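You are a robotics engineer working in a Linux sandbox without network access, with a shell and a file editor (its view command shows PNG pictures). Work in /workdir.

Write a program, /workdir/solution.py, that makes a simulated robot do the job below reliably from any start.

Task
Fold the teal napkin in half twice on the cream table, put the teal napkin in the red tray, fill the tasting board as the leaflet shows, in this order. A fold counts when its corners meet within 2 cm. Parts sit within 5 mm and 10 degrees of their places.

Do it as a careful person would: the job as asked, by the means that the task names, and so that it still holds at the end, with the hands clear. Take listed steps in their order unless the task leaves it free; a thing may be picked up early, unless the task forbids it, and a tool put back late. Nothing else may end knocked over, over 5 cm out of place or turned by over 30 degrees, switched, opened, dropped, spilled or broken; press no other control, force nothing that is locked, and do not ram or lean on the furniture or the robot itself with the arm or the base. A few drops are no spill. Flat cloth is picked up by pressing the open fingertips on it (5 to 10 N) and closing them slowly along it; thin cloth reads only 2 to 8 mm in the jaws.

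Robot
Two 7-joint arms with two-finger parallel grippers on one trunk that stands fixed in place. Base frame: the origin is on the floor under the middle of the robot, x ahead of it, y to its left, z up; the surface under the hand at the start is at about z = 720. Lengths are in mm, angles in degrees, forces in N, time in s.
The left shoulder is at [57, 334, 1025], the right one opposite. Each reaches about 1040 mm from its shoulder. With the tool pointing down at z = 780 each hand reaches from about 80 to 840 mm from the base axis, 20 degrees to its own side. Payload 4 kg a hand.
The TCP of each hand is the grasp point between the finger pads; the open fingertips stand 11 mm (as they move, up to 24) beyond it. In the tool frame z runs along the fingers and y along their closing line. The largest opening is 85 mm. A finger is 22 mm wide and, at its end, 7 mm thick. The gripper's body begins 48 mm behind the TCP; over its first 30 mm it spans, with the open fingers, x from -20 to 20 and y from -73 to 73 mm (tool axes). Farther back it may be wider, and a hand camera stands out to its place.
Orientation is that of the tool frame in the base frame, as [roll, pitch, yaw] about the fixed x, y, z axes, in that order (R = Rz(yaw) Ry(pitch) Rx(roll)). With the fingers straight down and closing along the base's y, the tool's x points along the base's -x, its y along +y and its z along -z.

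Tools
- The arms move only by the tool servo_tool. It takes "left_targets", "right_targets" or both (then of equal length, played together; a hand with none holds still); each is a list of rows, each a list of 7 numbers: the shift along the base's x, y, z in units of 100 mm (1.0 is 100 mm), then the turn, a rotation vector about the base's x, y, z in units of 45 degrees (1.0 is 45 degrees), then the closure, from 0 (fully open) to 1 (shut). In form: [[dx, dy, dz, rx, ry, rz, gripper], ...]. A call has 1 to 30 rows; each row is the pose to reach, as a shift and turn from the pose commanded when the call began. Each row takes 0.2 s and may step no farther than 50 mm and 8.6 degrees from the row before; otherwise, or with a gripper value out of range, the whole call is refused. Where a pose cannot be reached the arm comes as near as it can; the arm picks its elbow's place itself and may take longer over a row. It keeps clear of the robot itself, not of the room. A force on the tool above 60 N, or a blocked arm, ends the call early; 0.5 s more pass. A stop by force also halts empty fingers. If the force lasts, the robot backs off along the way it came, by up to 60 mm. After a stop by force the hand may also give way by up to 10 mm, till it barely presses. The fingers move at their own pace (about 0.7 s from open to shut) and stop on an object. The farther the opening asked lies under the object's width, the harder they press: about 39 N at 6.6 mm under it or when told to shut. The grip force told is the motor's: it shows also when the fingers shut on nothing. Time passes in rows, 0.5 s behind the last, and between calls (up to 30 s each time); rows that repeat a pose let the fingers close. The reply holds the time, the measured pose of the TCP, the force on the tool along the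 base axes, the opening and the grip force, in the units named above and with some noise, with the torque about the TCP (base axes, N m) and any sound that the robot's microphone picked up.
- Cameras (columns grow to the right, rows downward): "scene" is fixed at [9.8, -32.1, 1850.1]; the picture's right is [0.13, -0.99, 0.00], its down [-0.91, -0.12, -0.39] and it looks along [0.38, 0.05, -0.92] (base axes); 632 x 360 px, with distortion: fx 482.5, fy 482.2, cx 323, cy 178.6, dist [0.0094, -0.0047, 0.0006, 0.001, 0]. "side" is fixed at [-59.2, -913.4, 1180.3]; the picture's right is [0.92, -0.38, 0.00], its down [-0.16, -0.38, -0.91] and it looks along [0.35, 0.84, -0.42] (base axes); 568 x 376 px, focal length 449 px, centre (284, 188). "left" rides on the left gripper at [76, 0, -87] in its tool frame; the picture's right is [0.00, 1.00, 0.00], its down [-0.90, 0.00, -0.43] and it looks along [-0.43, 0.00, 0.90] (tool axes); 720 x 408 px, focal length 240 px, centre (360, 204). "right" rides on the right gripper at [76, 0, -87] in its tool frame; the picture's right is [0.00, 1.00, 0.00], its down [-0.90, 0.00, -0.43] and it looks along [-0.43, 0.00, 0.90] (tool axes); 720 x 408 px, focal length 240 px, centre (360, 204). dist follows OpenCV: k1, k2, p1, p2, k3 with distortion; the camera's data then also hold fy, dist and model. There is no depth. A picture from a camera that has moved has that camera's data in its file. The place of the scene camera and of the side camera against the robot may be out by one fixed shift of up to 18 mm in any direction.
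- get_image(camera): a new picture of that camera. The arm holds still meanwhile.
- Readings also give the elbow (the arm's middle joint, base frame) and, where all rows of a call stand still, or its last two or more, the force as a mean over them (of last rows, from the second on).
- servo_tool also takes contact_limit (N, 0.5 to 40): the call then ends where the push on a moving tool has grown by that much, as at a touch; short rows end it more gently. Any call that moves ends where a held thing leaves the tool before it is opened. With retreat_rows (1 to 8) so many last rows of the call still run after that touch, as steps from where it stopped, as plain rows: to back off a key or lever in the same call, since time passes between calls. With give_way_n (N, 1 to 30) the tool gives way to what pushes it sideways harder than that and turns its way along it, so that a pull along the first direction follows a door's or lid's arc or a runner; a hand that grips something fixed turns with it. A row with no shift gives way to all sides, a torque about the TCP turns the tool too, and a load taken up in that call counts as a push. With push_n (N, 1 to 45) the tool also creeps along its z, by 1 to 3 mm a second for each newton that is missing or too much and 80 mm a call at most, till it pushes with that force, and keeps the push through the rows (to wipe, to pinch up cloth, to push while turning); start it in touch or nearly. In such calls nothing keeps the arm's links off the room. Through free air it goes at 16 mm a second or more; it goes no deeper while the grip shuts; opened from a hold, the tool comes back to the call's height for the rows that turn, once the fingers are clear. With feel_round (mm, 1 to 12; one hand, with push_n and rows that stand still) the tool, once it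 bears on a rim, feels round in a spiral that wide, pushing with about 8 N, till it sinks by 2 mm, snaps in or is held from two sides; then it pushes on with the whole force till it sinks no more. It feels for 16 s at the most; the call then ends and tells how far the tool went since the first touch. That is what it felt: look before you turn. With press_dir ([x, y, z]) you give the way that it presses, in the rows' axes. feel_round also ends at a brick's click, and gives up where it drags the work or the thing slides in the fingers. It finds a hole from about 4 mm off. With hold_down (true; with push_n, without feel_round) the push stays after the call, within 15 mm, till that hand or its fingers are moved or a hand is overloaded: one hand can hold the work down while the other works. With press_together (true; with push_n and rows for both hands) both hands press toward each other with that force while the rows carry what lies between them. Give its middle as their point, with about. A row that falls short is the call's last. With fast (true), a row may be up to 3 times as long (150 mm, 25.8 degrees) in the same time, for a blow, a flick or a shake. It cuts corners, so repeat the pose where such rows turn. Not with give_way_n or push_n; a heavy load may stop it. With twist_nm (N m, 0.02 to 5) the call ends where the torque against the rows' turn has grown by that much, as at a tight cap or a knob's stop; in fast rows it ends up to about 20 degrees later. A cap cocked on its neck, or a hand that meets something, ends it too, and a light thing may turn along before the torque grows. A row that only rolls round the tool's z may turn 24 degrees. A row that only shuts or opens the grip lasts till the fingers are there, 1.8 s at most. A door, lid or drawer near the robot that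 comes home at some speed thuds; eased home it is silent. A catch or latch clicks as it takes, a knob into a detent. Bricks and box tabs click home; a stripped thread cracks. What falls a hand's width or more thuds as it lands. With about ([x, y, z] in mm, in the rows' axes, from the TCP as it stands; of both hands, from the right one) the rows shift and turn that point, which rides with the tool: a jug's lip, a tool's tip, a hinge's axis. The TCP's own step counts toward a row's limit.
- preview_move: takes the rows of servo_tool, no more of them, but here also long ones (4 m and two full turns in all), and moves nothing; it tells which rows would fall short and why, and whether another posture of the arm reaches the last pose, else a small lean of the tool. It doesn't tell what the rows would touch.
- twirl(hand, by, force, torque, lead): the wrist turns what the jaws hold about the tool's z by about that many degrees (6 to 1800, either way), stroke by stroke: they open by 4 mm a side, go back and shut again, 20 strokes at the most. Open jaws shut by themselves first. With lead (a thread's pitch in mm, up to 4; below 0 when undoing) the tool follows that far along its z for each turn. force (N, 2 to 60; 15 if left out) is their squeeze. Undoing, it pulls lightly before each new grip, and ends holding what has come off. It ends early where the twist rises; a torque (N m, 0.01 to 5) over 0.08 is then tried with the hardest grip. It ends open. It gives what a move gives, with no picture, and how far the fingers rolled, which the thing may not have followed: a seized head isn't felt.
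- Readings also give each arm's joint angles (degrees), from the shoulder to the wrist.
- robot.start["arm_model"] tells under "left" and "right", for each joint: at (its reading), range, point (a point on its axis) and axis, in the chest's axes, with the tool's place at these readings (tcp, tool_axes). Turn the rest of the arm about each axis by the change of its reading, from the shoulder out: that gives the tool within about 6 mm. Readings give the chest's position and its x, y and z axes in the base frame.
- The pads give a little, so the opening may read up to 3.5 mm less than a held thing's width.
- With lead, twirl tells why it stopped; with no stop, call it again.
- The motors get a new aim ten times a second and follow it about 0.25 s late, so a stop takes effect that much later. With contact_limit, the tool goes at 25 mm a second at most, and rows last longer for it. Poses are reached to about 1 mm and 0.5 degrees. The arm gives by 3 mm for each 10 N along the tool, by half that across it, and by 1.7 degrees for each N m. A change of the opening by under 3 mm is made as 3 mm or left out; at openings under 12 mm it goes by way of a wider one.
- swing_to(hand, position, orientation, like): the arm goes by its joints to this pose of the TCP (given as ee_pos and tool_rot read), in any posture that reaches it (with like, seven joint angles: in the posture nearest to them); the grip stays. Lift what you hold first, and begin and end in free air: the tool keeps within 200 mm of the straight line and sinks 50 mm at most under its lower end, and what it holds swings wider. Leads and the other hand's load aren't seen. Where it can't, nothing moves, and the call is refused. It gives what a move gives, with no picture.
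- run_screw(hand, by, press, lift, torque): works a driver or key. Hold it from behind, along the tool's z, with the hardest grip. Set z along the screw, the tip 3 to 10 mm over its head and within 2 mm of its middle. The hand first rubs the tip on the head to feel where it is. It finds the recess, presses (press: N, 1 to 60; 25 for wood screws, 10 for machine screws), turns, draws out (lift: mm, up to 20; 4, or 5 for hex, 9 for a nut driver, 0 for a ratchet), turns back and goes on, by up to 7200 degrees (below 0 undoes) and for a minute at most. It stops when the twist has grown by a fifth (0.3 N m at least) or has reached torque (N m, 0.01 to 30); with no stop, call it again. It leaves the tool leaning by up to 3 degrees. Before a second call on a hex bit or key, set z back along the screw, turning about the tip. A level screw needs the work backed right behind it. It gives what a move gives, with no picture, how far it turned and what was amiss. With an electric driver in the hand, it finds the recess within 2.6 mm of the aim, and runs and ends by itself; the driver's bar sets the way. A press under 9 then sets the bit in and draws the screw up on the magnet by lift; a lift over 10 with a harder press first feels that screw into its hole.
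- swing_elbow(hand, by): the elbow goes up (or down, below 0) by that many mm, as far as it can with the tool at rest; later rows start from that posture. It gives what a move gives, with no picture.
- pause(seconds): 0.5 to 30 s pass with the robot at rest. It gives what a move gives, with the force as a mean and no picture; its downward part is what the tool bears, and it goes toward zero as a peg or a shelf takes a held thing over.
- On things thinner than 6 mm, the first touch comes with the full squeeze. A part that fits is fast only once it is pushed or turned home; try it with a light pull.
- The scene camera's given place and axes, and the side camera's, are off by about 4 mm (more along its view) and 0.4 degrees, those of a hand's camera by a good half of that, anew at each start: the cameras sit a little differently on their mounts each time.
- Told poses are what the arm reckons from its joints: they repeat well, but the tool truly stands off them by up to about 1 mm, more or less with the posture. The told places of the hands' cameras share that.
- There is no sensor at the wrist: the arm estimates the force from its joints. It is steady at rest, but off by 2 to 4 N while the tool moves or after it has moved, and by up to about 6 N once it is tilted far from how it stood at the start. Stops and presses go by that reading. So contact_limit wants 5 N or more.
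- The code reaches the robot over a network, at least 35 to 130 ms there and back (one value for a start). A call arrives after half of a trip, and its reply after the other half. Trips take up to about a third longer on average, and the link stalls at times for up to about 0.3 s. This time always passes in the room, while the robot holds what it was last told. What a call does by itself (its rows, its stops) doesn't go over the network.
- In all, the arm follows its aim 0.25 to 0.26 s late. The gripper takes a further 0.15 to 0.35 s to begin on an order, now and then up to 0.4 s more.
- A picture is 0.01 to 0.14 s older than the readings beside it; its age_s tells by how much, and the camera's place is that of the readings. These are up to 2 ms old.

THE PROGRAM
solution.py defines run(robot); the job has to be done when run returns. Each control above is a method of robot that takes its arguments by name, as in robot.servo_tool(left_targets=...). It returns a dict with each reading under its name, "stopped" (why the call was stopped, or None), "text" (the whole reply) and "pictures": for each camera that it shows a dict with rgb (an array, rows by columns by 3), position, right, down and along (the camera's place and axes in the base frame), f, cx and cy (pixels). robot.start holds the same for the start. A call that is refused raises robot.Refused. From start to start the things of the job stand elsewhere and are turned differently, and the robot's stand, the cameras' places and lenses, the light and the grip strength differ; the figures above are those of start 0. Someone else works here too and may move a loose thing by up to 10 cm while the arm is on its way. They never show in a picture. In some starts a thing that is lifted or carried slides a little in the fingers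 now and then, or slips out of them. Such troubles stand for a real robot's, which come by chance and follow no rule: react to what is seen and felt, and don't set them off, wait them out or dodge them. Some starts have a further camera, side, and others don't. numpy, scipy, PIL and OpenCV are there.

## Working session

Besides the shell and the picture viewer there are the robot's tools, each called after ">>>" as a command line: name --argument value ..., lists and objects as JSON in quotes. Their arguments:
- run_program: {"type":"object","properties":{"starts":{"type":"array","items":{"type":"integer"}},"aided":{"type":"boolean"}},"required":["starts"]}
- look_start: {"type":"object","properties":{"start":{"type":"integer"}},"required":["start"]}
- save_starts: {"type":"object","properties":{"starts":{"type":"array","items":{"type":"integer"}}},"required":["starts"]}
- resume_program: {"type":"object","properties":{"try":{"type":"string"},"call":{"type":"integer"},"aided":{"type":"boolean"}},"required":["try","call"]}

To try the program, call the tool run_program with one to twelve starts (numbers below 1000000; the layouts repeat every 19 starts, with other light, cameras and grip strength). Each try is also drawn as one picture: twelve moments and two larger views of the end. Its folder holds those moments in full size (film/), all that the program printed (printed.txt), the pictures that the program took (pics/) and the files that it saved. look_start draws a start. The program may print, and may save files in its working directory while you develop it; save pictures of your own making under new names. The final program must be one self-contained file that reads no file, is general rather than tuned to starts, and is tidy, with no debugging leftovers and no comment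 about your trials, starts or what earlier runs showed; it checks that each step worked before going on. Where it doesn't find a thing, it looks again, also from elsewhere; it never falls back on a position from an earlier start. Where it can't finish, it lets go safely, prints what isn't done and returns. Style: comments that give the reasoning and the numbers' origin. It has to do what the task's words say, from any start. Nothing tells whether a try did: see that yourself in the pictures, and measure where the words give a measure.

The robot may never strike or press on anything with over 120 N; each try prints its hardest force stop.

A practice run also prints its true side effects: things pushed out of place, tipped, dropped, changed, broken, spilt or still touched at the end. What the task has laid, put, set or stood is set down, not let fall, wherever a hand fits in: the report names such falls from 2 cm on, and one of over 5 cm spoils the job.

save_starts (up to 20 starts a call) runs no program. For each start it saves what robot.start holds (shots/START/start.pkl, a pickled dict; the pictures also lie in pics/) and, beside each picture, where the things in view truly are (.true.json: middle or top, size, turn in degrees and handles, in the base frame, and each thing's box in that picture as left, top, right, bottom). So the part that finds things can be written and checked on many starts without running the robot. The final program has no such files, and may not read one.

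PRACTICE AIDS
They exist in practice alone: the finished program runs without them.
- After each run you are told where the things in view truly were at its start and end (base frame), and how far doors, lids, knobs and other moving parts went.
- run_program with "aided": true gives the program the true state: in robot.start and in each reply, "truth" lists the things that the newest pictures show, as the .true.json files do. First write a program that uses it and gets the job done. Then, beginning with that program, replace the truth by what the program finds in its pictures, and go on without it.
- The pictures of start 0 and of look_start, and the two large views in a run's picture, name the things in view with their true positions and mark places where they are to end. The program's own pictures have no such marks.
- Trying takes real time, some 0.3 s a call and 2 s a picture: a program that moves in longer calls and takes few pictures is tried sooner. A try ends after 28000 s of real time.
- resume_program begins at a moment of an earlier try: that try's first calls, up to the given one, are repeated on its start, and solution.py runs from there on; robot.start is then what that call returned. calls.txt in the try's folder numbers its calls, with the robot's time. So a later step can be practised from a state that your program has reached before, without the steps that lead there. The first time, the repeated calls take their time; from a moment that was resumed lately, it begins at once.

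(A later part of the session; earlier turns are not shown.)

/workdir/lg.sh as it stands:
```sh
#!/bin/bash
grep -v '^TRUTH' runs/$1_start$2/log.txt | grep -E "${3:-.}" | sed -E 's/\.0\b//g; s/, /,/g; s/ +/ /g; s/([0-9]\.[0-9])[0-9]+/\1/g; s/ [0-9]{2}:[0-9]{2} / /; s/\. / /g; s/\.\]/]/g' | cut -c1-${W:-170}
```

>>> run_program --starts '[0,3,6,8,13,17,19,22,25,33,30,20]' --aided true

```text
start 0: the program ran to its end; ended at 306 s after 128 calls; force stops 0; side effects: none; picture: runs/029_start0/film.png
truly, at the start (base frame, mm): teal napkin middle [493.0, -136.0, 740.0], its own corners [[496.0, -26.0, 721.0], [550.0, -143.0, 739.0], [552.0, -195.0, 721.0], [437.0, -163.0, 721.0]], 21% lying open; cream table top [505.0, -100.0, 720.0], turned -90.0 degrees; red tray top [384.0, -403.0, 724.0], turned -84.0 degrees; vanilla taster middle [428.0, 224.0, 750.0], turned 161.0 degrees; wafer roll middle [557.0, 356.0, 762.0], turned -95.0 degrees; gelato spoon middle [547.0, 237.0, 771.0], turned -95.0 degrees; strawberry taster middle [460.0, 82.0, 750.0], turned -44.0 degrees; wafer roll middle [554.0, 317.0, 762.0], turned -95.0 degrees; gelato spoon middle [543.0, 197.0, 771.0], turned -95.0 degrees; chocolate taster middle [466.0, 393.0, 750.0], turned 99.0 degrees; wafer roll middle [550.0, 277.0, 762.0], turned -95.0 degrees; gelato spoon middle [540.0, 157.0, 771.0], turned -95.0 degrees; table number middle [536.0, 117.0, 771.0], turned -95.0 degrees; garnish rack middle [547.0, 237.0, 734.0], turned -95.0 degrees; tasting leaflet middle [699.0, 310.0, 853.0], turned -90.0 degrees; tasting board middle [330.0, 225.0, 730.0], turned -90.0 degrees
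truly, at the end (base frame, mm): teal napkin middle [363.0, -154.0, 729.0], its own corners [[249.0, -20.0, 729.0], [426.0, -239.0, 721.0], [523.0, -121.0, 740.0], [462.0, -201.0, 721.0]], 32% lying open; cream table top [505.0, -100.0, 720.0], turned -90.0 degrees; red tray top [383.0, -484.0, 724.0], turned -84.0 degrees; vanilla taster middle [428.0, 224.0, 750.0], turned 161.0 degrees; wafer roll middle [557.0, 356.0, 762.0], turned -95.0 degrees; gelato spoon middle [547.0, 237.0, 771.0], turned -95.0 degrees; strawberry taster middle [460.0, 82.0, 750.0], turned -44.0 degrees; wafer roll middle [554.0, 317.0, 762.0], turned -95.0 degrees; gelato spoon middle [543.0, 197.0, 771.0], turned -95.0 degrees; chocolate taster middle [466.0, 393.0, 750.0], turned 99.0 degrees; wafer roll middle [550.0, 277.0, 762.0], turned -95.0 degrees; gelato spoon middle [540.0, 157.0, 771.0], turned -95.0 degrees; table number middle [536.0, 117.0, 771.0], turned -95.0 degrees; tasting board middle [330.0, 225.0, 730.0], turned -90.0 degrees; garnish rack middle [547.0, 237.0, 734.0], turned -95.0 degrees; tasting leaflet middle [699.0, 310.0, 853.0], turned -90.0 degrees

start 3: the program ran to its end; ended at 344 s after 154 calls; force stops 0; side effects: none; picture: runs/029_start3/film.png
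truly, at the start (base frame, mm): teal napkin middle [469.0, -175.0, 739.0], its own corners [[497.0, -67.0, 723.0], [520.0, -173.0, 721.0], [522.0, -272.0, 721.0], [367.0, -143.0, 721.0]], 25% lying open; cream table top [505.0, -100.0, 720.0], turned -90.0 degrees; red tray top [440.0, -415.0, 724.0], turned -104.0 degrees; vanilla taster middle [439.0, 100.0, 750.0], turned -82.0 degrees; wafer roll middle [549.0, 326.0, 762.0], turned -88.0 degrees; gelato spoon middle [553.0, 206.0, 771.0], turned -88.0 degrees; strawberry taster middle [582.0, -15.0, 750.0], turned -145.0 degrees; wafer roll middle [551.0, 286.0, 762.0], turned -88.0 degrees; gelato spoon middle [554.0, 166.0, 771.0], turned -88.0 degrees; chocolate taster middle [407.0, 409.0, 750.0], turned -86.0 degrees; wafer roll middle [552.0, 246.0, 762.0], turned -88.0 degrees; gelato spoon middle [556.0, 126.0, 771.0], turned -88.0 degrees; table number middle [557.0, 86.0, 771.0], turned -88.0 degrees; tasting leaflet middle [699.0, 294.0, 853.0], turned -91.0 degrees; garnish rack middle [553.0, 206.0, 734.0], turned -88.0 degrees; tasting board middle [330.0, 225.0, 730.0], turned -90.0 degrees
truly, at the end (base frame, mm): teal napkin middle [458.0, -113.0, 730.0], its own corners [[380.0, -198.0, 723.0], [423.0, -66.0, 721.0], [352.0, -100.0, 721.0], [388.0, -190.0, 723.0]], 31% lying open; cream table top [505.0, -100.0, 720.0], turned -90.0 degrees; red tray top [441.0, -485.0, 724.0], turned -104.0 degrees; vanilla taster middle [439.0, 100.0, 750.0], turned -82.0 degrees; wafer roll middle [549.0, 326.0, 762.0], turned -88.0 degrees; gelato spoon middle [553.0, 206.0, 771.0], turned -88.0 degrees; strawberry taster middle [460.0, 191.0, 750.0], turned 169.0 degrees; wafer roll middle [551.0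, 286.0, 762.0], turned -88.0 degrees; gelato spoon middle [554.0, 166.0, 771.0], turned -88.0 degrees; chocolate taster middle [407.0, 409.0, 750.0], turned -86.0 degrees; wafer roll middle [552.0, 246.0, 762.0], turned -88.0 degrees; gelato spoon middle [556.0, 126.0, 771.0], turned -88.0 degrees; table number middle [557.0, 86.0, 771.0], turned -88.0 degrees; tasting board middle [330.0, 225.0, 730.0], turned -90.0 degrees; garnish rack middle [553.0, 206.0, 734.0], turned -88.0 degrees; red tray middle [441.0, -485.0, 730.0], turned -104.0 degrees

start 6: the program ran to its end; ended at 218 s after 88 calls; force stops 0; side effects: none; picture: runs/029_start6/film.png
truly, at the start (base frame, mm): teal napkin middle [512.0, -33.0, 739.0], its own corners [[510.0, 83.0, 721.0], [570.0, -5.0, 721.0], [580.0, -88.0, 737.0], [467.0, -85.0, 721.0]], 23% lying open; cream table top [555.0, 0.0, 720.0], turned -90.0 degrees; red tray top [622.0, -353.0, 724.0], turned -94.0 degrees; vanilla taster middle [476.0, 358.0, 750.0], turned 22.0 degrees; wafer roll middle [582.0, 487.0, 762.0], turned -84.0 degrees; gelato spoon middle [595.0, 368.0, 771.0], turned -84.0 degrees; strawberry taster middle [643.0, 97.0, 750.0], turned -72.0 degrees; wafer roll middle [586.0, 447.0, 762.0], turned -84.0 degrees; gelato spoon middle [599.0, 328.0, 771.0], turned -84.0 degrees; chocolate taster middle [529.0, 142.0, 750.0], turned -161.0 degrees; wafer roll middle [590.0, 408.0, 762.0], turned -84.0 degrees; gelato spoon middle [603.0, 288.0, 771.0], turned -84.0 degrees; table number middle [608.0, 248.0, 771.0], turned -84.0 degrees; garnish rack middle [595.0, 368.0, 734.0], turned -84.0 degrees; tasting board middle [380.0, 325.0, 730.0], turned -90.0 degrees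; tasting leaflet middle [748.0, 409.0, 853.0], turned -90.0 degrees
truly, at the end (base frame, mm): teal napkin middle [416.0, -205.0, 727.0], its own corners [[461.0, -44.0, 724.0], [474.0, -117.0, 725.0], [426.0, -414.0, 721.0], [473.0, -138.0, 725.0]], 36% lying open; cream table top [555.0, 0.0, 720.0], turned -90.0 degrees; red tray top [622.0, -353.0, 724.0], turned -94.0 degrees; vanilla taster middle [476.0, 358.0, 750.0], turned 22.0 degrees; wafer roll middle [582.0, 487.0, 762.0], turned -84.0 degrees; gelato spoon middle [595.0, 368.0, 771.0], turned -84.0 degrees; strawberry taster middle [491.0, 450.0, 750.0], turned 15.0 degrees; wafer roll middle [586.0, 447.0, 762.0], turned -84.0 degrees; gelato spoon middle [599.0, 328.0, 771.0], turned -84.0 degrees; chocolate taster middle [510.0, 270.0, 750.0], turned 163.0 degrees; wafer roll middle [590.0, 408.0, 762.0], turned -84.0 degrees; gelato spoon middle [603.0, 288.0, 771.0], turned -84.0 degrees; table number middle [608.0, 248.0, 771.0], turned -84.0 degrees; tasting board middle [380.0, 325.0, 730.0], turned -90.0 degrees; garnish rack middle [595.0, 368.0, 734.0], turned -84.0 degrees

start 8: the program ran to its end; ended at 285 s after 122 calls; force stops 0; side effects: none; picture: runs/029_start8/film.png
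truly, at the start (base frame, mm): teal napkin middle [394.0, -148.0, 742.0], its own corners [[457.0, -63.0, 721.0], [450.0, -171.0, 724.0], [417.0, -238.0, 721.0], [328.0, -117.0, 721.0]], 23% lying open; cream table top [505.0, -100.0, 720.0], turned -90.0 degrees; red tray top [481.0, -381.0, 724.0], turned -81.0 degrees; vanilla taster middle [403.0, 419.0, 750.0], turned -80.0 degrees; wafer roll middle [536.0, 368.0, 762.0], turned -92.0 degrees; gelato spoon middle [533.0, 248.0, 771.0], turned -92.0 degrees; strawberry taster middle [500.0, 51.0, 750.0], turned -150.0 degrees; wafer roll middle [535.0, 328.0, 762.0], turned -92.0 degrees; gelato spoon middle [531.0, 208.0, 771.0], turned -92.0 degrees; chocolate taster middle [425.0, 99.0, 750.0], turned 90.0 degrees; wafer roll middle [534.0, 288.0, 762.0], turned -92.0 degrees; gelato spoon middle [530.0, 168.0, 771.0], turned -92.0 degrees; table number middle [529.0, 128.0, 771.0], turned -92.0 degrees; garnish rack middle [533.0, 248.0, 734.0], turned -92.0 degrees; tasting leaflet middle [683.0, 290.0, 853.0], turned -89.0 degrees; tasting board middle [330.0, 225.0, 730.0], turned -90.0 degrees
truly, at the end (base frame, mm): teal napkin middle [366.0, -193.0, 726.0], its own corners [[256.0, -40.0, 734.0], [490.0, -230.0, 722.0], [495.0, -114.0, 739.0], [428.0, -208.0, 720.0]], 38% lying open; cream table top [505.0, -100.0, 720.0], turned -90.0 degrees; red tray top [482.0, -519.0, 724.0], turned -81.0 degrees; vanilla taster middle [403.0, 419.0, 750.0], turned -80.0 degrees; wafer roll middle [536.0, 368.0, 762.0], turned -92.0 degrees; gelato spoon middle [533.0, 248.0, 771.0], turned -92.0 degrees; strawberry taster middle [500.0, 51.0, 750.0], turned -150.0 degrees; wafer roll middle [535.0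, 328.0, 762.0], turned -92.0 degrees; gelato spoon middle [531.0, 208.0, 771.0], turned -92.0 degrees; chocolate taster middle [425.0, 99.0, 750.0], turned 90.0 degrees; wafer roll middle [534.0, 288.0, 762.0], turned -92.0 degrees; gelato spoon middle [530.0, 168.0, 771.0], turned -92.0 degrees; table number middle [529.0, 128.0, 771.0], turned -92.0 degrees; tasting board middle [330.0, 225.0, 730.0], turned -90.0 degrees; garnish rack middle [533.0, 248.0, 734.0], turned -92.0 degrees; tasting leaflet middle [683.0, 290.0, 853.0], turned -89.0 degrees

start 13: the program ran to its end; ended at 237 s after 98 calls; force stops 0; side effects: none; picture: runs/029_start13/film.png
truly, at the start (base frame, mm): teal napkin middle [453.0, -124.0, 737.0], its own corners [[494.0, -6.0, 721.0], [536.0, -107.0, 721.0], [510.0, -204.0, 721.0], [367.0, -139.0, 721.0]], 28% lying open; cream table top [505.0, -100.0, 720.0], turned -90.0 degrees; red tray top [446.0, -395.0, 724.0], turned -54.0 degrees; vanilla taster middle [441.0, 301.0, 750.0], turned -80.0 degrees; wafer roll middle [557.0, 304.0, 762.0], turned -94.0 degrees; gelato spoon middle [549.0, 184.0, 771.0], turned -94.0 degrees; strawberry taster middle [440.0, 146.0, 750.0], turned -158.0 degrees; wafer roll middle [555.0, 264.0, 762.0], turned -94.0 degrees; gelato spoon middle [547.0, 144.0, 771.0], turned -94.0 degrees; chocolate taster middle [453.0, 36.0, 750.0], turned -125.0 degrees; wafer roll middle [552.0, 224.0, 762.0], turned -94.0 degrees; gelato spoon middle [544.0, 104.0, 771.0], turned -94.0 degrees; table number middle [542.0, 64.0, 771.0], turned -94.0 degrees; garnish rack middle [549.0, 184.0, 734.0], turned -94.0 degrees; tasting leaflet middle [699.0, 310.0, 853.0], turned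 -90.0 degrees; tasting board middle [330.0, 225.0, 730.0], turned -90.0 degrees
truly, at the end (base frame, mm): teal napkin middle [436.0, -338.0, 732.0], its own corners [[335.0, -201.0, 729.0], [489.0, -310.0, 721.0], [431.0, -539.0, 727.0], [426.0, -341.0, 726.0]], 40% lying open; cream table top [505.0, -100.0, 720.0], turned -90.0 degrees; red tray top [446.0, -523.0, 724.0], turned -54.0 degrees; vanilla taster middle [441.0, 301.0, 750.0], turned -80.0 degrees; wafer roll middle [557.0, 304.0, 762.0], turned -94.0 degrees; gelato spoon middle [549.0, 184.0, 771.0], turned -94.0 degrees; strawberry taster middle [440.0, 146.0, 750.0], turned -158.0 degrees; wafer roll middle [555.0, 264.0, 762.0], turned -94.0 degrees; gelato spoon middle [547.0, 144.0, 771.0], turned -94.0 degrees; chocolate taster middle [480.0, 381.0, 750.0], turned -121.0 degrees; wafer roll middle [552.0, 224.0, 762.0], turned -94.0 degrees; gelato spoon middle [544.0, 104.0, 771.0], turned -94.0 degrees; table number middle [542.0, 64.0, 771.0], turned -94.0 degrees; tasting board middle [330.0, 225.0, 730.0], turned -90.0 degrees; garnish rack middle [549.0, 184.0, 734.0], turned -94.0 degrees; tasting leaflet middle [699.0, 310.0, 853.0], turned -90.0 degrees

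start 17: the program ran to its end; ended at 212 s after 88 calls; force stops 0; side effects: none; picture: runs/029_start17/film.png
truly, at the start (base frame, mm): teal napkin middle [605.0, -165.0, 740.0], its own corners [[636.0, -47.0, 721.0], [671.0, -148.0, 721.0], [661.0, -232.0, 721.0], [495.0, -160.0, 722.0]], 23% lying open; cream table top [655.0, -150.0, 720.0], turned -90.0 degrees; red tray top [627.0, -420.0, 724.0], turned -102.0 degrees; vanilla taster middle [593.0, 199.0, 750.0], turned -117.0 degrees; wafer roll middle [690.0, 302.0, 762.0], turned -86.0 degrees; gelato spoon middle [698.0, 182.0, 771.0], turned -86.0 degrees; strawberry taster middle [601.0, 10.0, 750.0], turned 69.0 degrees; wafer roll middle [693.0, 262.0, 762.0], turned -86.0 degrees; gelato spoon middle [701.0, 142.0, 771.0], turned -86.0 degrees; chocolate taster middle [604.0, 341.0, 750.0], turned -65.0 degrees; wafer roll middle [695.0, 222.0, 762.0], turned -86.0 degrees; gelato spoon middle [704.0, 102.0, 771.0], turned -86.0 degrees; table number middle [707.0, 62.0, 771.0], turned -86.0 degrees; tasting board middle [480.0, 175.0, 730.0], turned -90.0 degrees; red tray middle [627.0, -420.0, 730.0], turned -102.0 degrees; garnish rack middle [698.0, 182.0, 734.0], turned -86.0 degrees
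truly, at the end (base frame, mm): teal napkin middle [501.0, -349.0, 729.0], its own corners [[490.0, -213.0, 721.0], [515.0, -274.0, 732.0], [543.0, -554.0, 725.0], [542.0, -259.0, 745.0]], 30% lying open; cream table top [655.0, -150.0, 720.0], turned -90.0 degrees; red tray top [629.0, -510.0, 724.0], turned -102.0 degrees; vanilla taster middle [593.0, 199.0, 750.0], turned -117.0 degrees; wafer roll middle [690.0, 302.0, 762.0], turned -86.0 degrees; gelato spoon middle [698.0, 182.0, 771.0], turned -86.0 degrees; strawberry taster middle [511.0, 360.0, 750.0], turned 73.0 degrees; wafer roll middle [693.0, 262.0, 762.0], turned -86.0 degrees; gelato spoon middle [701.0, 142.0, 771.0], turned -86.0 degrees; chocolate taster middle [604.0, 341.0, 750.0], turned -65.0 degrees; wafer roll middle [695.0, 222.0, 762.0], turned -86.0 degrees; gelato spoon middle [704.0, 102.0, 771.0], turned -86.0 degrees; table number middle [707.0, 62.0, 771.0], turned -86.0 degrees; tasting board middle [480.0, 175.0, 730.0], turned -90.0 degrees; red tray middle [629.0, -510.0, 730.0], turned -102.0 degrees

start 19: the program ran to its end; ended at 192 s after 74 calls; force stops 0; side effects: none; picture: runs/029_start19/film.png
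truly, at the start (base frame, mm): teal napkin middle [493.0, -136.0, 740.0], its own corners [[496.0, -26.0, 721.0], [550.0, -143.0, 739.0], [552.0, -195.0, 721.0], [437.0, -163.0, 721.0]], 21% lying open; cream table top [505.0, -100.0, 720.0], turned -90.0 degrees; red tray top [384.0, -403.0, 724.0], turned -84.0 degrees; vanilla taster middle [428.0, 224.0, 750.0], turned 161.0 degrees; wafer roll middle [557.0, 356.0, 762.0], turned -95.0 degrees; gelato spoon middle [547.0, 237.0, 771.0], turned -95.0 degrees; strawberry taster middle [460.0, 82.0, 750.0], turned -44.0 degrees; wafer roll middle [554.0, 317.0, 762.0], turned -95.0 degrees; gelato spoon middle [543.0, 197.0, 771.0], turned -95.0 degrees; chocolate taster middle [466.0, 393.0, 750.0], turned 99.0 degrees; wafer roll middle [550.0, 277.0, 762.0], turned -95.0 degrees; gelato spoon middle [540.0, 157.0, 771.0], turned -95.0 degrees; table number middle [536.0, 117.0, 771.0], turned -95.0 degrees; garnish rack middle [547.0, 237.0, 734.0], turned -95.0 degrees; tasting board middle [330.0, 225.0, 730.0], turned -90.0 degrees; tasting leaflet middle [699.0, 310.0, 853.0], turned -90.0 degrees
truly, at the end (base frame, mm): teal napkin middle [344.0, -126.0, 730.0], its own corners [[486.0, -158.0, 725.0], [355.0, -103.0, 723.0], [373.0, 16.0, 721.0], [223.0, -117.0, 739.0]], 31% lying open; cream table top [505.0, -100.0, 720.0], turned -90.0 degrees; red tray top [384.0, -484.0, 724.0], turned -84.0 degrees; vanilla taster middle [428.0, 224.0, 750.0], turned 161.0 degrees; wafer roll middle [557.0, 356.0, 762.0], turned -95.0 degrees; gelato spoon middle [547.0, 237.0, 771.0], turned -95.0 degrees; strawberry taster middle [460.0, 82.0, 750.0], turned -44.0 degrees; wafer roll middle [554.0, 317.0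, 762.0], turned -95.0 degrees; gelato spoon middle [543.0, 197.0, 771.0], turned -95.0 degrees; chocolate taster middle [466.0, 393.0, 750.0], turned 99.0 degrees; wafer roll middle [550.0, 277.0, 762.0], turned -95.0 degrees; gelato spoon middle [540.0, 157.0, 771.0], turned -95.0 degrees; table number middle [536.0, 117.0, 771.0], turned -95.0 degrees; tasting board middle [330.0, 225.0, 730.0], turned -90.0 degrees; garnish rack middle [547.0, 237.0, 734.0], turned -95.0 degrees; tasting leaflet middle [699.0, 310.0, 853.0], turned -90.0 degrees

start 22: the program ran to its end; ended at 212 s after 91 calls; force stops 0; side effects: none; picture: runs/029_start22/film.png
truly, at the start (base frame, mm): teal napkin middle [469.0, -175.0, 739.0], its own corners [[497.0, -67.0, 723.0], [520.0, -173.0, 721.0], [522.0, -272.0, 721.0], [367.0, -143.0, 721.0]], 25% lying open; cream table top [505.0, -100.0, 720.0], turned -90.0 degrees; red tray top [440.0, -415.0, 724.0], turned -104.0 degrees; vanilla taster middle [439.0, 100.0, 750.0], turned -82.0 degrees; wafer roll middle [549.0, 326.0, 762.0], turned -88.0 degrees; gelato spoon middle [553.0, 206.0, 771.0], turned -88.0 degrees; strawberry taster middle [582.0, -15.0, 750.0], turned -145.0 degrees; wafer roll middle [551.0, 286.0, 762.0], turned -88.0 degrees; gelato spoon middle [554.0, 166.0, 771.0], turned -88.0 degrees; chocolate taster middle [407.0, 409.0, 750.0], turned -86.0 degrees; wafer roll middle [552.0, 246.0, 762.0], turned -88.0 degrees; gelato spoon middle [556.0, 126.0, 771.0], turned -88.0 degrees; table number middle [557.0, 86.0, 771.0], turned -88.0 degrees; tasting leaflet middle [699.0, 294.0, 853.0], turned -91.0 degrees; garnish rack middle [553.0, 206.0, 734.0], turned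 -88.0 degrees; red tray middle [440.0, -415.0, 730.0], turned -104.0 degrees
truly, at the end (base frame, mm): teal napkin middle [465.0, -164.0, 721.0], its own corners [[329.0, -322.0, 723.0], [627.0, -311.0, 721.0], [603.0, -18.0, 728.0], [301.0, -15.0, 721.0]], 93% lying open; cream table top [505.0, -100.0, 720.0], turned -90.0 degrees; red tray top [441.0, -485.0, 724.0], turned -104.0 degrees; vanilla taster middle [439.0, 100.0, 750.0], turned -82.0 degrees; wafer roll middle [549.0, 326.0, 762.0], turned -88.0 degrees; gelato spoon middle [553.0, 206.0, 771.0], turned -88.0 degrees; strawberry taster middle [460.0, 189.0, 750.0], turned 169.0 degrees; wafer roll middle [551.0, 286.0, 762.0], turned -88.0 degrees; gelato spoon middle [554.0, 166.0, 771.0], turned -88.0 degrees; chocolate taster middle [407.0, 409.0, 750.0], turned -86.0 degrees; wafer roll middle [552.0, 246.0, 762.0], turned -88.0 degrees; gelato spoon middle [556.0, 126.0, 771.0], turned -88.0 degrees; table number middle [557.0, 86.0, 771.0], turned -88.0 degrees; red tray middle [441.0, -485.0, 730.0], turned -104.0 degrees; tasting board middle [330.0, 225.0, 730.0], turned -90.0 degrees; garnish rack middle [553.0, 206.0, 734.0], turned -88.0 degrees

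start 25: the program ran to its end; ended at 240 s after 89 calls; force stops 0; side effects: none; picture: runs/029_start25/film.png
truly, at the start (base frame, mm): teal napkin middle [512.0, -33.0, 739.0], its own corners [[510.0, 83.0, 721.0], [570.0, -5.0, 721.0], [580.0, -88.0, 737.0], [467.0, -85.0, 721.0]], 23% lying open; cream table top [555.0, 0.0, 720.0], turned -90.0 degrees; red tray top [622.0, -353.0, 724.0], turned -94.0 degrees; vanilla taster middle [476.0, 358.0, 750.0], turned 22.0 degrees; wafer roll middle [582.0, 487.0, 762.0], turned -84.0 degrees; gelato spoon middle [595.0, 368.0, 771.0], turned -84.0 degrees; strawberry taster middle [643.0, 97.0, 750.0], turned -72.0 degrees; wafer roll middle [586.0, 447.0, 762.0], turned -84.0 degrees; gelato spoon middle [599.0, 328.0, 771.0], turned -84.0 degrees; chocolate taster middle [529.0, 142.0, 750.0], turned -161.0 degrees; wafer roll middle [590.0, 408.0, 762.0], turned -84.0 degrees; gelato spoon middle [603.0, 288.0, 771.0], turned -84.0 degrees; table number middle [608.0, 248.0, 771.0], turned -84.0 degrees; tasting board middle [380.0, 325.0, 730.0], turned -90.0 degrees; garnish rack middle [595.0, 368.0, 734.0], turned -84.0 degrees; tasting leaflet middle [748.0, 409.0, 853.0], turned -90.0 degrees
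truly, at the end (base frame, mm): teal napkin middle [488.0, -19.0, 729.0], its own corners [[333.0, 63.0, 736.0], [465.0, 4.0, 721.0], [402.0, -11.0, 722.0], [486.0, 11.0, 721.0]], 24% lying open; cream table top [555.0, 0.0, 720.0], turned -90.0 degrees; red tray top [622.0, -353.0, 724.0], turned -94.0 degrees; vanilla taster middle [476.0, 358.0, 750.0], turned 22.0 degrees; wafer roll middle [582.0, 487.0, 762.0], turned -84.0 degrees; gelato spoon middle [595.0, 368.0, 771.0], turned -84.0 degrees; strawberry taster middle [491.0, 450.0, 750.0], turned 16.0 degrees; wafer roll middle [586.0, 447.0, 762.0], turned -84.0 degrees; gelato spoon middle [599.0, 328.0, 771.0], turned -84.0 degrees; chocolate taster middle [510.0, 270.0, 750.0], turned 164.0 degrees; wafer roll middle [590.0, 408.0, 762.0], turned -84.0 degrees; gelato spoon middle [603.0, 288.0, 771.0], turned -84.0 degrees; table number middle [608.0, 248.0, 771.0], turned -84.0 degrees; tasting board middle [380.0, 325.0, 730.0], turned -90.0 degrees; garnish rack middle [595.0, 368.0, 734.0], turned -84.0 degrees

start 33: the program ran to its end; ended at 227 s after 88 calls; force stops 0; side effects: none; picture: runs/029_start33/film.png
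truly, at the start (base frame, mm): teal napkin middle [423.0, -102.0, 739.0], its own corners [[463.0, -1.0, 722.0], [467.0, -107.0, 721.0], [434.0, -214.0, 721.0], [340.0, -65.0, 721.0]], 23% lying open; cream table top [505.0, -100.0, 720.0], turned -90.0 degrees; red tray top [466.0, -476.0, 724.0], turned -106.0 degrees; vanilla taster middle [471.0, 372.0, 750.0], turned -89.0 degrees; wafer roll middle [551.0, 352.0, 762.0], turned -92.0 degrees; gelato spoon middle [547.0, 232.0, 771.0], turned -92.0 degrees; strawberry taster middle [467.0, 101.0, 750.0], turned -32.0 degrees; wafer roll middle [550.0, 312.0, 762.0], turned -92.0 degrees; gelato spoon middle [546.0, 192.0, 771.0], turned -92.0 degrees; chocolate taster middle [441.0, 265.0, 750.0], turned 2.0 degrees; wafer roll middle [548.0, 272.0, 762.0], turned -92.0 degrees; gelato spoon middle [545.0, 152.0, 771.0], turned -92.0 degrees; table number middle [544.0, 112.0, 771.0], turned -92.0 degrees; tasting leaflet middle [694.0, 302.0, 853.0], turned -90.0 degrees; garnish rack middle [547.0, 232.0, 734.0], turned -92.0 degrees; tasting board middle [330.0, 225.0, 730.0], turned -90.0 degrees
truly, at the end (base frame, mm): teal napkin middle [368.0, -133.0, 730.0], its own corners [[331.0, -18.0, 728.0], [439.0, -249.0, 723.0], [397.0, -164.0, 740.0], [418.0, -126.0, 721.0]], 29% lying open; cream table top [505.0, -100.0, 720.0], turned -90.0 degrees; red tray top [466.0, -476.0, 724.0], turned -106.0 degrees; vanilla taster middle [471.0, 372.0, 750.0], turned -89.0 degrees; wafer roll middle [551.0, 352.0, 762.0], turned -92.0 degrees; gelato spoon middle [547.0, 232.0, 771.0], turned -92.0 degrees; strawberry taster middle [467.0, 101.0, 750.0], turned -32.0 degrees; wafer roll middle [550.0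, 312.0, 762.0], turned -92.0 degrees; gelato spoon middle [546.0, 192.0, 771.0], turned -92.0 degrees; chocolate taster middle [441.0, 265.0, 750.0], turned 2.0 degrees; wafer roll middle [548.0, 272.0, 762.0], turned -92.0 degrees; gelato spoon middle [545.0, 152.0, 771.0], turned -92.0 degrees; table number middle [544.0, 112.0, 771.0], turned -92.0 degrees; tasting board middle [330.0, 225.0, 730.0], turned -90.0 degrees; garnish rack middle [547.0, 232.0, 734.0], turned -92.0 degrees; tasting leaflet middle [694.0, 302.0, 853.0], turned -90.0 degrees

start 30: the program ran to its end; ended at 197 s after 68 calls; force stops 0; side effects: none; picture: runs/029_start30/film.png
truly, at the start (base frame, mm): teal napkin middle [522.0, -93.0, 739.0], its own corners [[496.0, 5.0, 721.0], [572.0, -64.0, 721.0], [594.0, -140.0, 736.0], [468.0, -116.0, 721.0]], 21% lying open; cream table top [605.0, -50.0, 720.0], turned -90.0 degrees; red tray top [601.0, -329.0, 724.0], turned -79.0 degrees; vanilla taster middle [542.0, 295.0, 750.0], turned -118.0 degrees; wafer roll middle [657.0, 334.0, 762.0], turned -99.0 degrees; gelato spoon middle [637.0, 216.0, 771.0], turned -99.0 degrees; strawberry taster middle [506.0, 104.0, 750.0], turned -111.0 degrees; wafer roll middle [651.0, 295.0, 762.0], turned -99.0 degrees; gelato spoon middle [631.0, 176.0, 771.0], turned -99.0 degrees; chocolate taster middle [577.0, 471.0, 750.0], turned -80.0 degrees; wafer roll middle [644.0, 255.0, 762.0], turned -99.0 degrees; gelato spoon middle [624.0, 137.0, 771.0], turned -99.0 degrees; table number middle [618.0, 97.0, 771.0], turned -99.0 degrees; tasting board middle [430.0, 275.0, 730.0], turned -90.0 degrees; garnish rack middle [637.0, 216.0, 734.0], turned -99.0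 degrees; tasting leaflet middle [799.0, 360.0, 853.0], turned -90.0 degrees
truly, at the end (base frame, mm): teal napkin middle [525.0, -103.0, 731.0], its own corners [[490.0, -113.0, 768.0], [539.0, -32.0, 721.0], [383.0, -111.0, 721.0], [557.0, 2.0, 730.0]], 24% lying open; cream table top [605.0, -50.0, 720.0], turned -90.0 degrees; red tray top [603.0, -458.0, 724.0], turned -79.0 degrees; vanilla taster middle [542.0, 295.0, 750.0], turned -118.0 degrees; wafer roll middle [657.0, 334.0, 762.0], turned -99.0 degrees; gelato spoon middle [637.0, 216.0, 771.0], turned -99.0 degrees; strawberry taster middle [506.0, 104.0, 750.0], turned -111.0 degrees; wafer roll middle [651.0, 295.0, 762.0], turned -99.0 degrees; gelato spoon middle [631.0, 176.0, 771.0], turned -99.0 degrees; chocolate taster middle [577.0, 471.0, 750.0], turned -80.0 degrees; wafer roll middle [644.0, 255.0, 762.0], turned -99.0 degrees; gelato spoon middle [624.0, 137.0, 771.0], turned -99.0 degrees; table number middle [618.0, 97.0, 771.0], turned -99.0 degrees; tasting board middle [430.0, 275.0, 730.0], turned -90.0 degrees; garnish rack middle [637.0, 216.0, 734.0], turned -99.0 degrees

start 20: the program crashed; ended at 17 s after 7 calls; force stops 0; side effects: none; picture: runs/029_start20/film.png
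truly, at the start (base frame, mm): teal napkin middle [507.0, -193.0, 739.0], its own corners [[541.0, -91.0, 721.0], [561.0, -199.0, 721.0], [555.0, -270.0, 724.0], [454.0, -186.0, 720.0]], 20% lying open; cream table top [655.0, -150.0, 720.0], turned -90.0 degrees; red tray top [736.0, -493.0, 724.0], turned -129.0 degrees; vanilla taster middle [578.0, 171.0, 750.0], turned 170.0 degrees; wafer roll middle [680.0, 295.0, 762.0], turned -90.0 degrees; gelato spoon middle [680.0, 175.0, 771.0], turned -90.0 degrees; strawberry taster middle [688.0, -39.0, 750.0], turned -178.0 degrees; wafer roll middle [680.0, 255.0, 762.0], turned -90.0 degrees; gelato spoon middle [680.0, 135.0, 771.0], turned -90.0 degrees; chocolate taster middle [565.0, -16.0, 750.0], turned -111.0 degrees; wafer roll middle [680.0, 215.0, 762.0], turned -90.0 degrees; gelato spoon middle [680.0, 95.0, 771.0], turned -90.0 degrees; table number middle [680.0, 55.0, 771.0], turned -90.0 degrees; tasting board middle [480.0, 175.0, 730.0], turned -90.0 degrees; garnish rack middle [680.0, 175.0, 734.0], turned -90.0 degrees; tasting leaflet middle [849.0, 208.0, 853.0], turned -89.0 degrees
truly, at the end (base frame, mm): teal napkin middle [507.0, -193.0, 739.0], its own corners [[541.0, -91.0, 721.0], [561.0, -199.0, 721.0], [555.0, -270.0, 724.0], [454.0, -186.0, 720.0]], 20% lying open; cream table top [655.0, -150.0, 720.0], turned -90.0 degrees; red tray top [736.0, -493.0, 724.0], turned -129.0 degrees; vanilla taster middle [578.0, 171.0, 750.0], turned 170.0 degrees; wafer roll middle [680.0, 295.0, 762.0], turned -90.0 degrees; gelato spoon middle [680.0, 175.0, 771.0], turned -90.0 degrees; strawberry taster middle [688.0, -39.0, 750.0], turned -178.0 degrees; wafer roll middle [680.0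, 255.0, 762.0], turned -90.0 degrees; gelato spoon middle [680.0, 135.0, 771.0], turned -90.0 degrees; chocolate taster middle [614.0, 98.0, 750.0], turned -79.0 degrees; wafer roll middle [680.0, 215.0, 762.0], turned -90.0 degrees; gelato spoon middle [680.0, 95.0, 771.0], turned -90.0 degrees; table number middle [680.0, 55.0, 771.0], turned -90.0 degrees; garnish rack middle [680.0, 175.0, 734.0], turned -90.0 degrees; tasting board middle [480.0, 175.0, 730.0], turned -90.0 degrees; tasting leaflet middle [849.0, 208.0, 853.0], turned -89.0 degrees
Traceback (most recent call last):
  File "solution.py", line 1124, in run
    if n.spot.distance(room.things[f].centre)<78: job.park('right'); aside(a,job,f,n.spot)
                                                                     ~~~~~^^^^^^^^^^^^^^^^
  File "solution.py", line 1094, in aside
    job.travel('left',end,below=45,load_radius=28,without=[name],step=30)
    ~~~~~~~~~~^^^^^^^^^^^^^^^^^^^^^^^^^^^^^^^^^^^^^^^^^^^^^^^^^^^^^^^^^^^
  File "solution.py", line 422, in travel
    self.go({hand: [start, end, goal]}, step=step)
    ~~~~~~~^^^^^^^^^^^^^^^^^^^^^^^^^^^^^^^^^^^^^^^
  File "solution.py", line 427, in go
    raise Setback(stopped)
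<run_path>.Setback: stopped in row 10 (left hand): the held thing left the tool; the commanded pose is now the measured one
```

```bash
cd /workdir; for s in 0 3 6 8 13 17 19 22 25 33 30; do echo == $s; W=110 ./lg.sh 029 $s 'SETB|FLAT|GIVE|hem|STOP|TEXT|trailed' | tr '\n' ';' | cut -c1-700; echo; done; python3 tv.py 029 fan,tent,look 0 3 6 8 13 17; cp view/m.png view/m1.png;  python3 tv.py 029 fan,tent,look 19 22 25 33 30
```

```text
== 0
 hem 1 [ 49 104] span 328;TEXT 88.9 ["left hand out of reach,approached as far as the arm can: row 1 (row 1: the arm can't take that pos; hem 1 [58 64] span 347; hem 1 [38 23] span 347;SETBACK no second corner shows; hem 0 [63 89] span 347; hem 1 [18 25] span 347;SETBACK no second corner shows;GIVEUP Limit();

== 3
 hem 0 [ 93 119] span 335;155.4 #68 trailed [[313,-312,728],[603,-291,721],[591,-11,753],[309,-1,721]] d 291 282 284 311 x 410 413 top 7;FLAT 180.1 15:42;

== 6
 hem 0 [138 129] span 314;SETBACK no second corner shows;STOP servo_tool stopped in row 3 (right hand): the held thing left the tool; the commanded pose is now the mea;SETBACK stopped in row 3 (right hand): the held thing left the tool; the commanded pose is now the measured on;SETBACK no hem lies open;GIVEUP Limit();

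== 8
 hem 0 [89 99] span 337; hem 1 [ 39 138] span 314; hem 1 [ 79 118] span 320;SETBACK no second corner shows; hem 1 [ 49 104] span 328; hem 1 [93 40] span 347;SETBACK no second corner shows;GIVEUP Limit();

== 13
 hem 0 [74 99] span 346; hem 1 [ 30 114] span 322;SETBACK no second corner shows;SETBACK no hem lies open;GIVEUP Limit();

== 17
STOP servo_tool stopped in row 8 (left hand): the held thing left the tool; the commanded pose is now the meas; hem 0 [104 89] span 328;SETBACK no second corner shows;SETBACK no hem lies open;GIVEUP Limit();

== 19
 hem 0 [162 114] span 314; hem 1 [ 84 209] span 314; hem 1 [ 49 228] span 314;SETBACK no second corner shows;GIVEUP Limit();

== 22
 hem 1 [ 44 158] span 314;162.7 #68 trailed [[316,-326,724],[604,-292,725],[603,3,736],[298,-12,721]] d 290 295 306 315 x 437 415 top 74;FLAT 187.8 15:13;TEXT 211.7 ['left hand out of reach,approached as far as the arm can: row 2 (row 2: the arm would meet the oth;GIVEUP Setback('the arm fell short of its aim');

== 25
TEXT 143.1 ['right hand out of reach,approached as far as the arm can: row 7 (row 7: joint 4 at its end (1 is ;SETBACK no hem lies open;TEXT 221.1 ['left hand out of reach,approached as far as the arm can: row 13 (row 13: the arm would meet the o;SETBACK the arm fell short of its aim;GIVEUP Limit();

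== 33
 hem 1 [ 44 109] span 325;SETBACK no second corner shows; hem 0 [84 73] span 340; hem 1 [ 44 293] span 314;SETBACK no second corner shows;GIVEUP Limit();

== 30
TEXT 64.2 ['left hand out of reach,approached as far as the arm can: row 14 (row 14: the arm would meet the ot;SETBACK the arm fell short of its aim;TEXT 124.3 ['left hand out of reach,approached as far as the arm can: row 15 (row 15: the arm would meet the o;SETBACK the arm fell short of its aim;TEXT 180.7 ['left hand out of reach,approached as far as the arm can: row 14 (row 14: the arm would meet the o;SETBACK the arm fell short of its aim;GIVEUP Limit();
```

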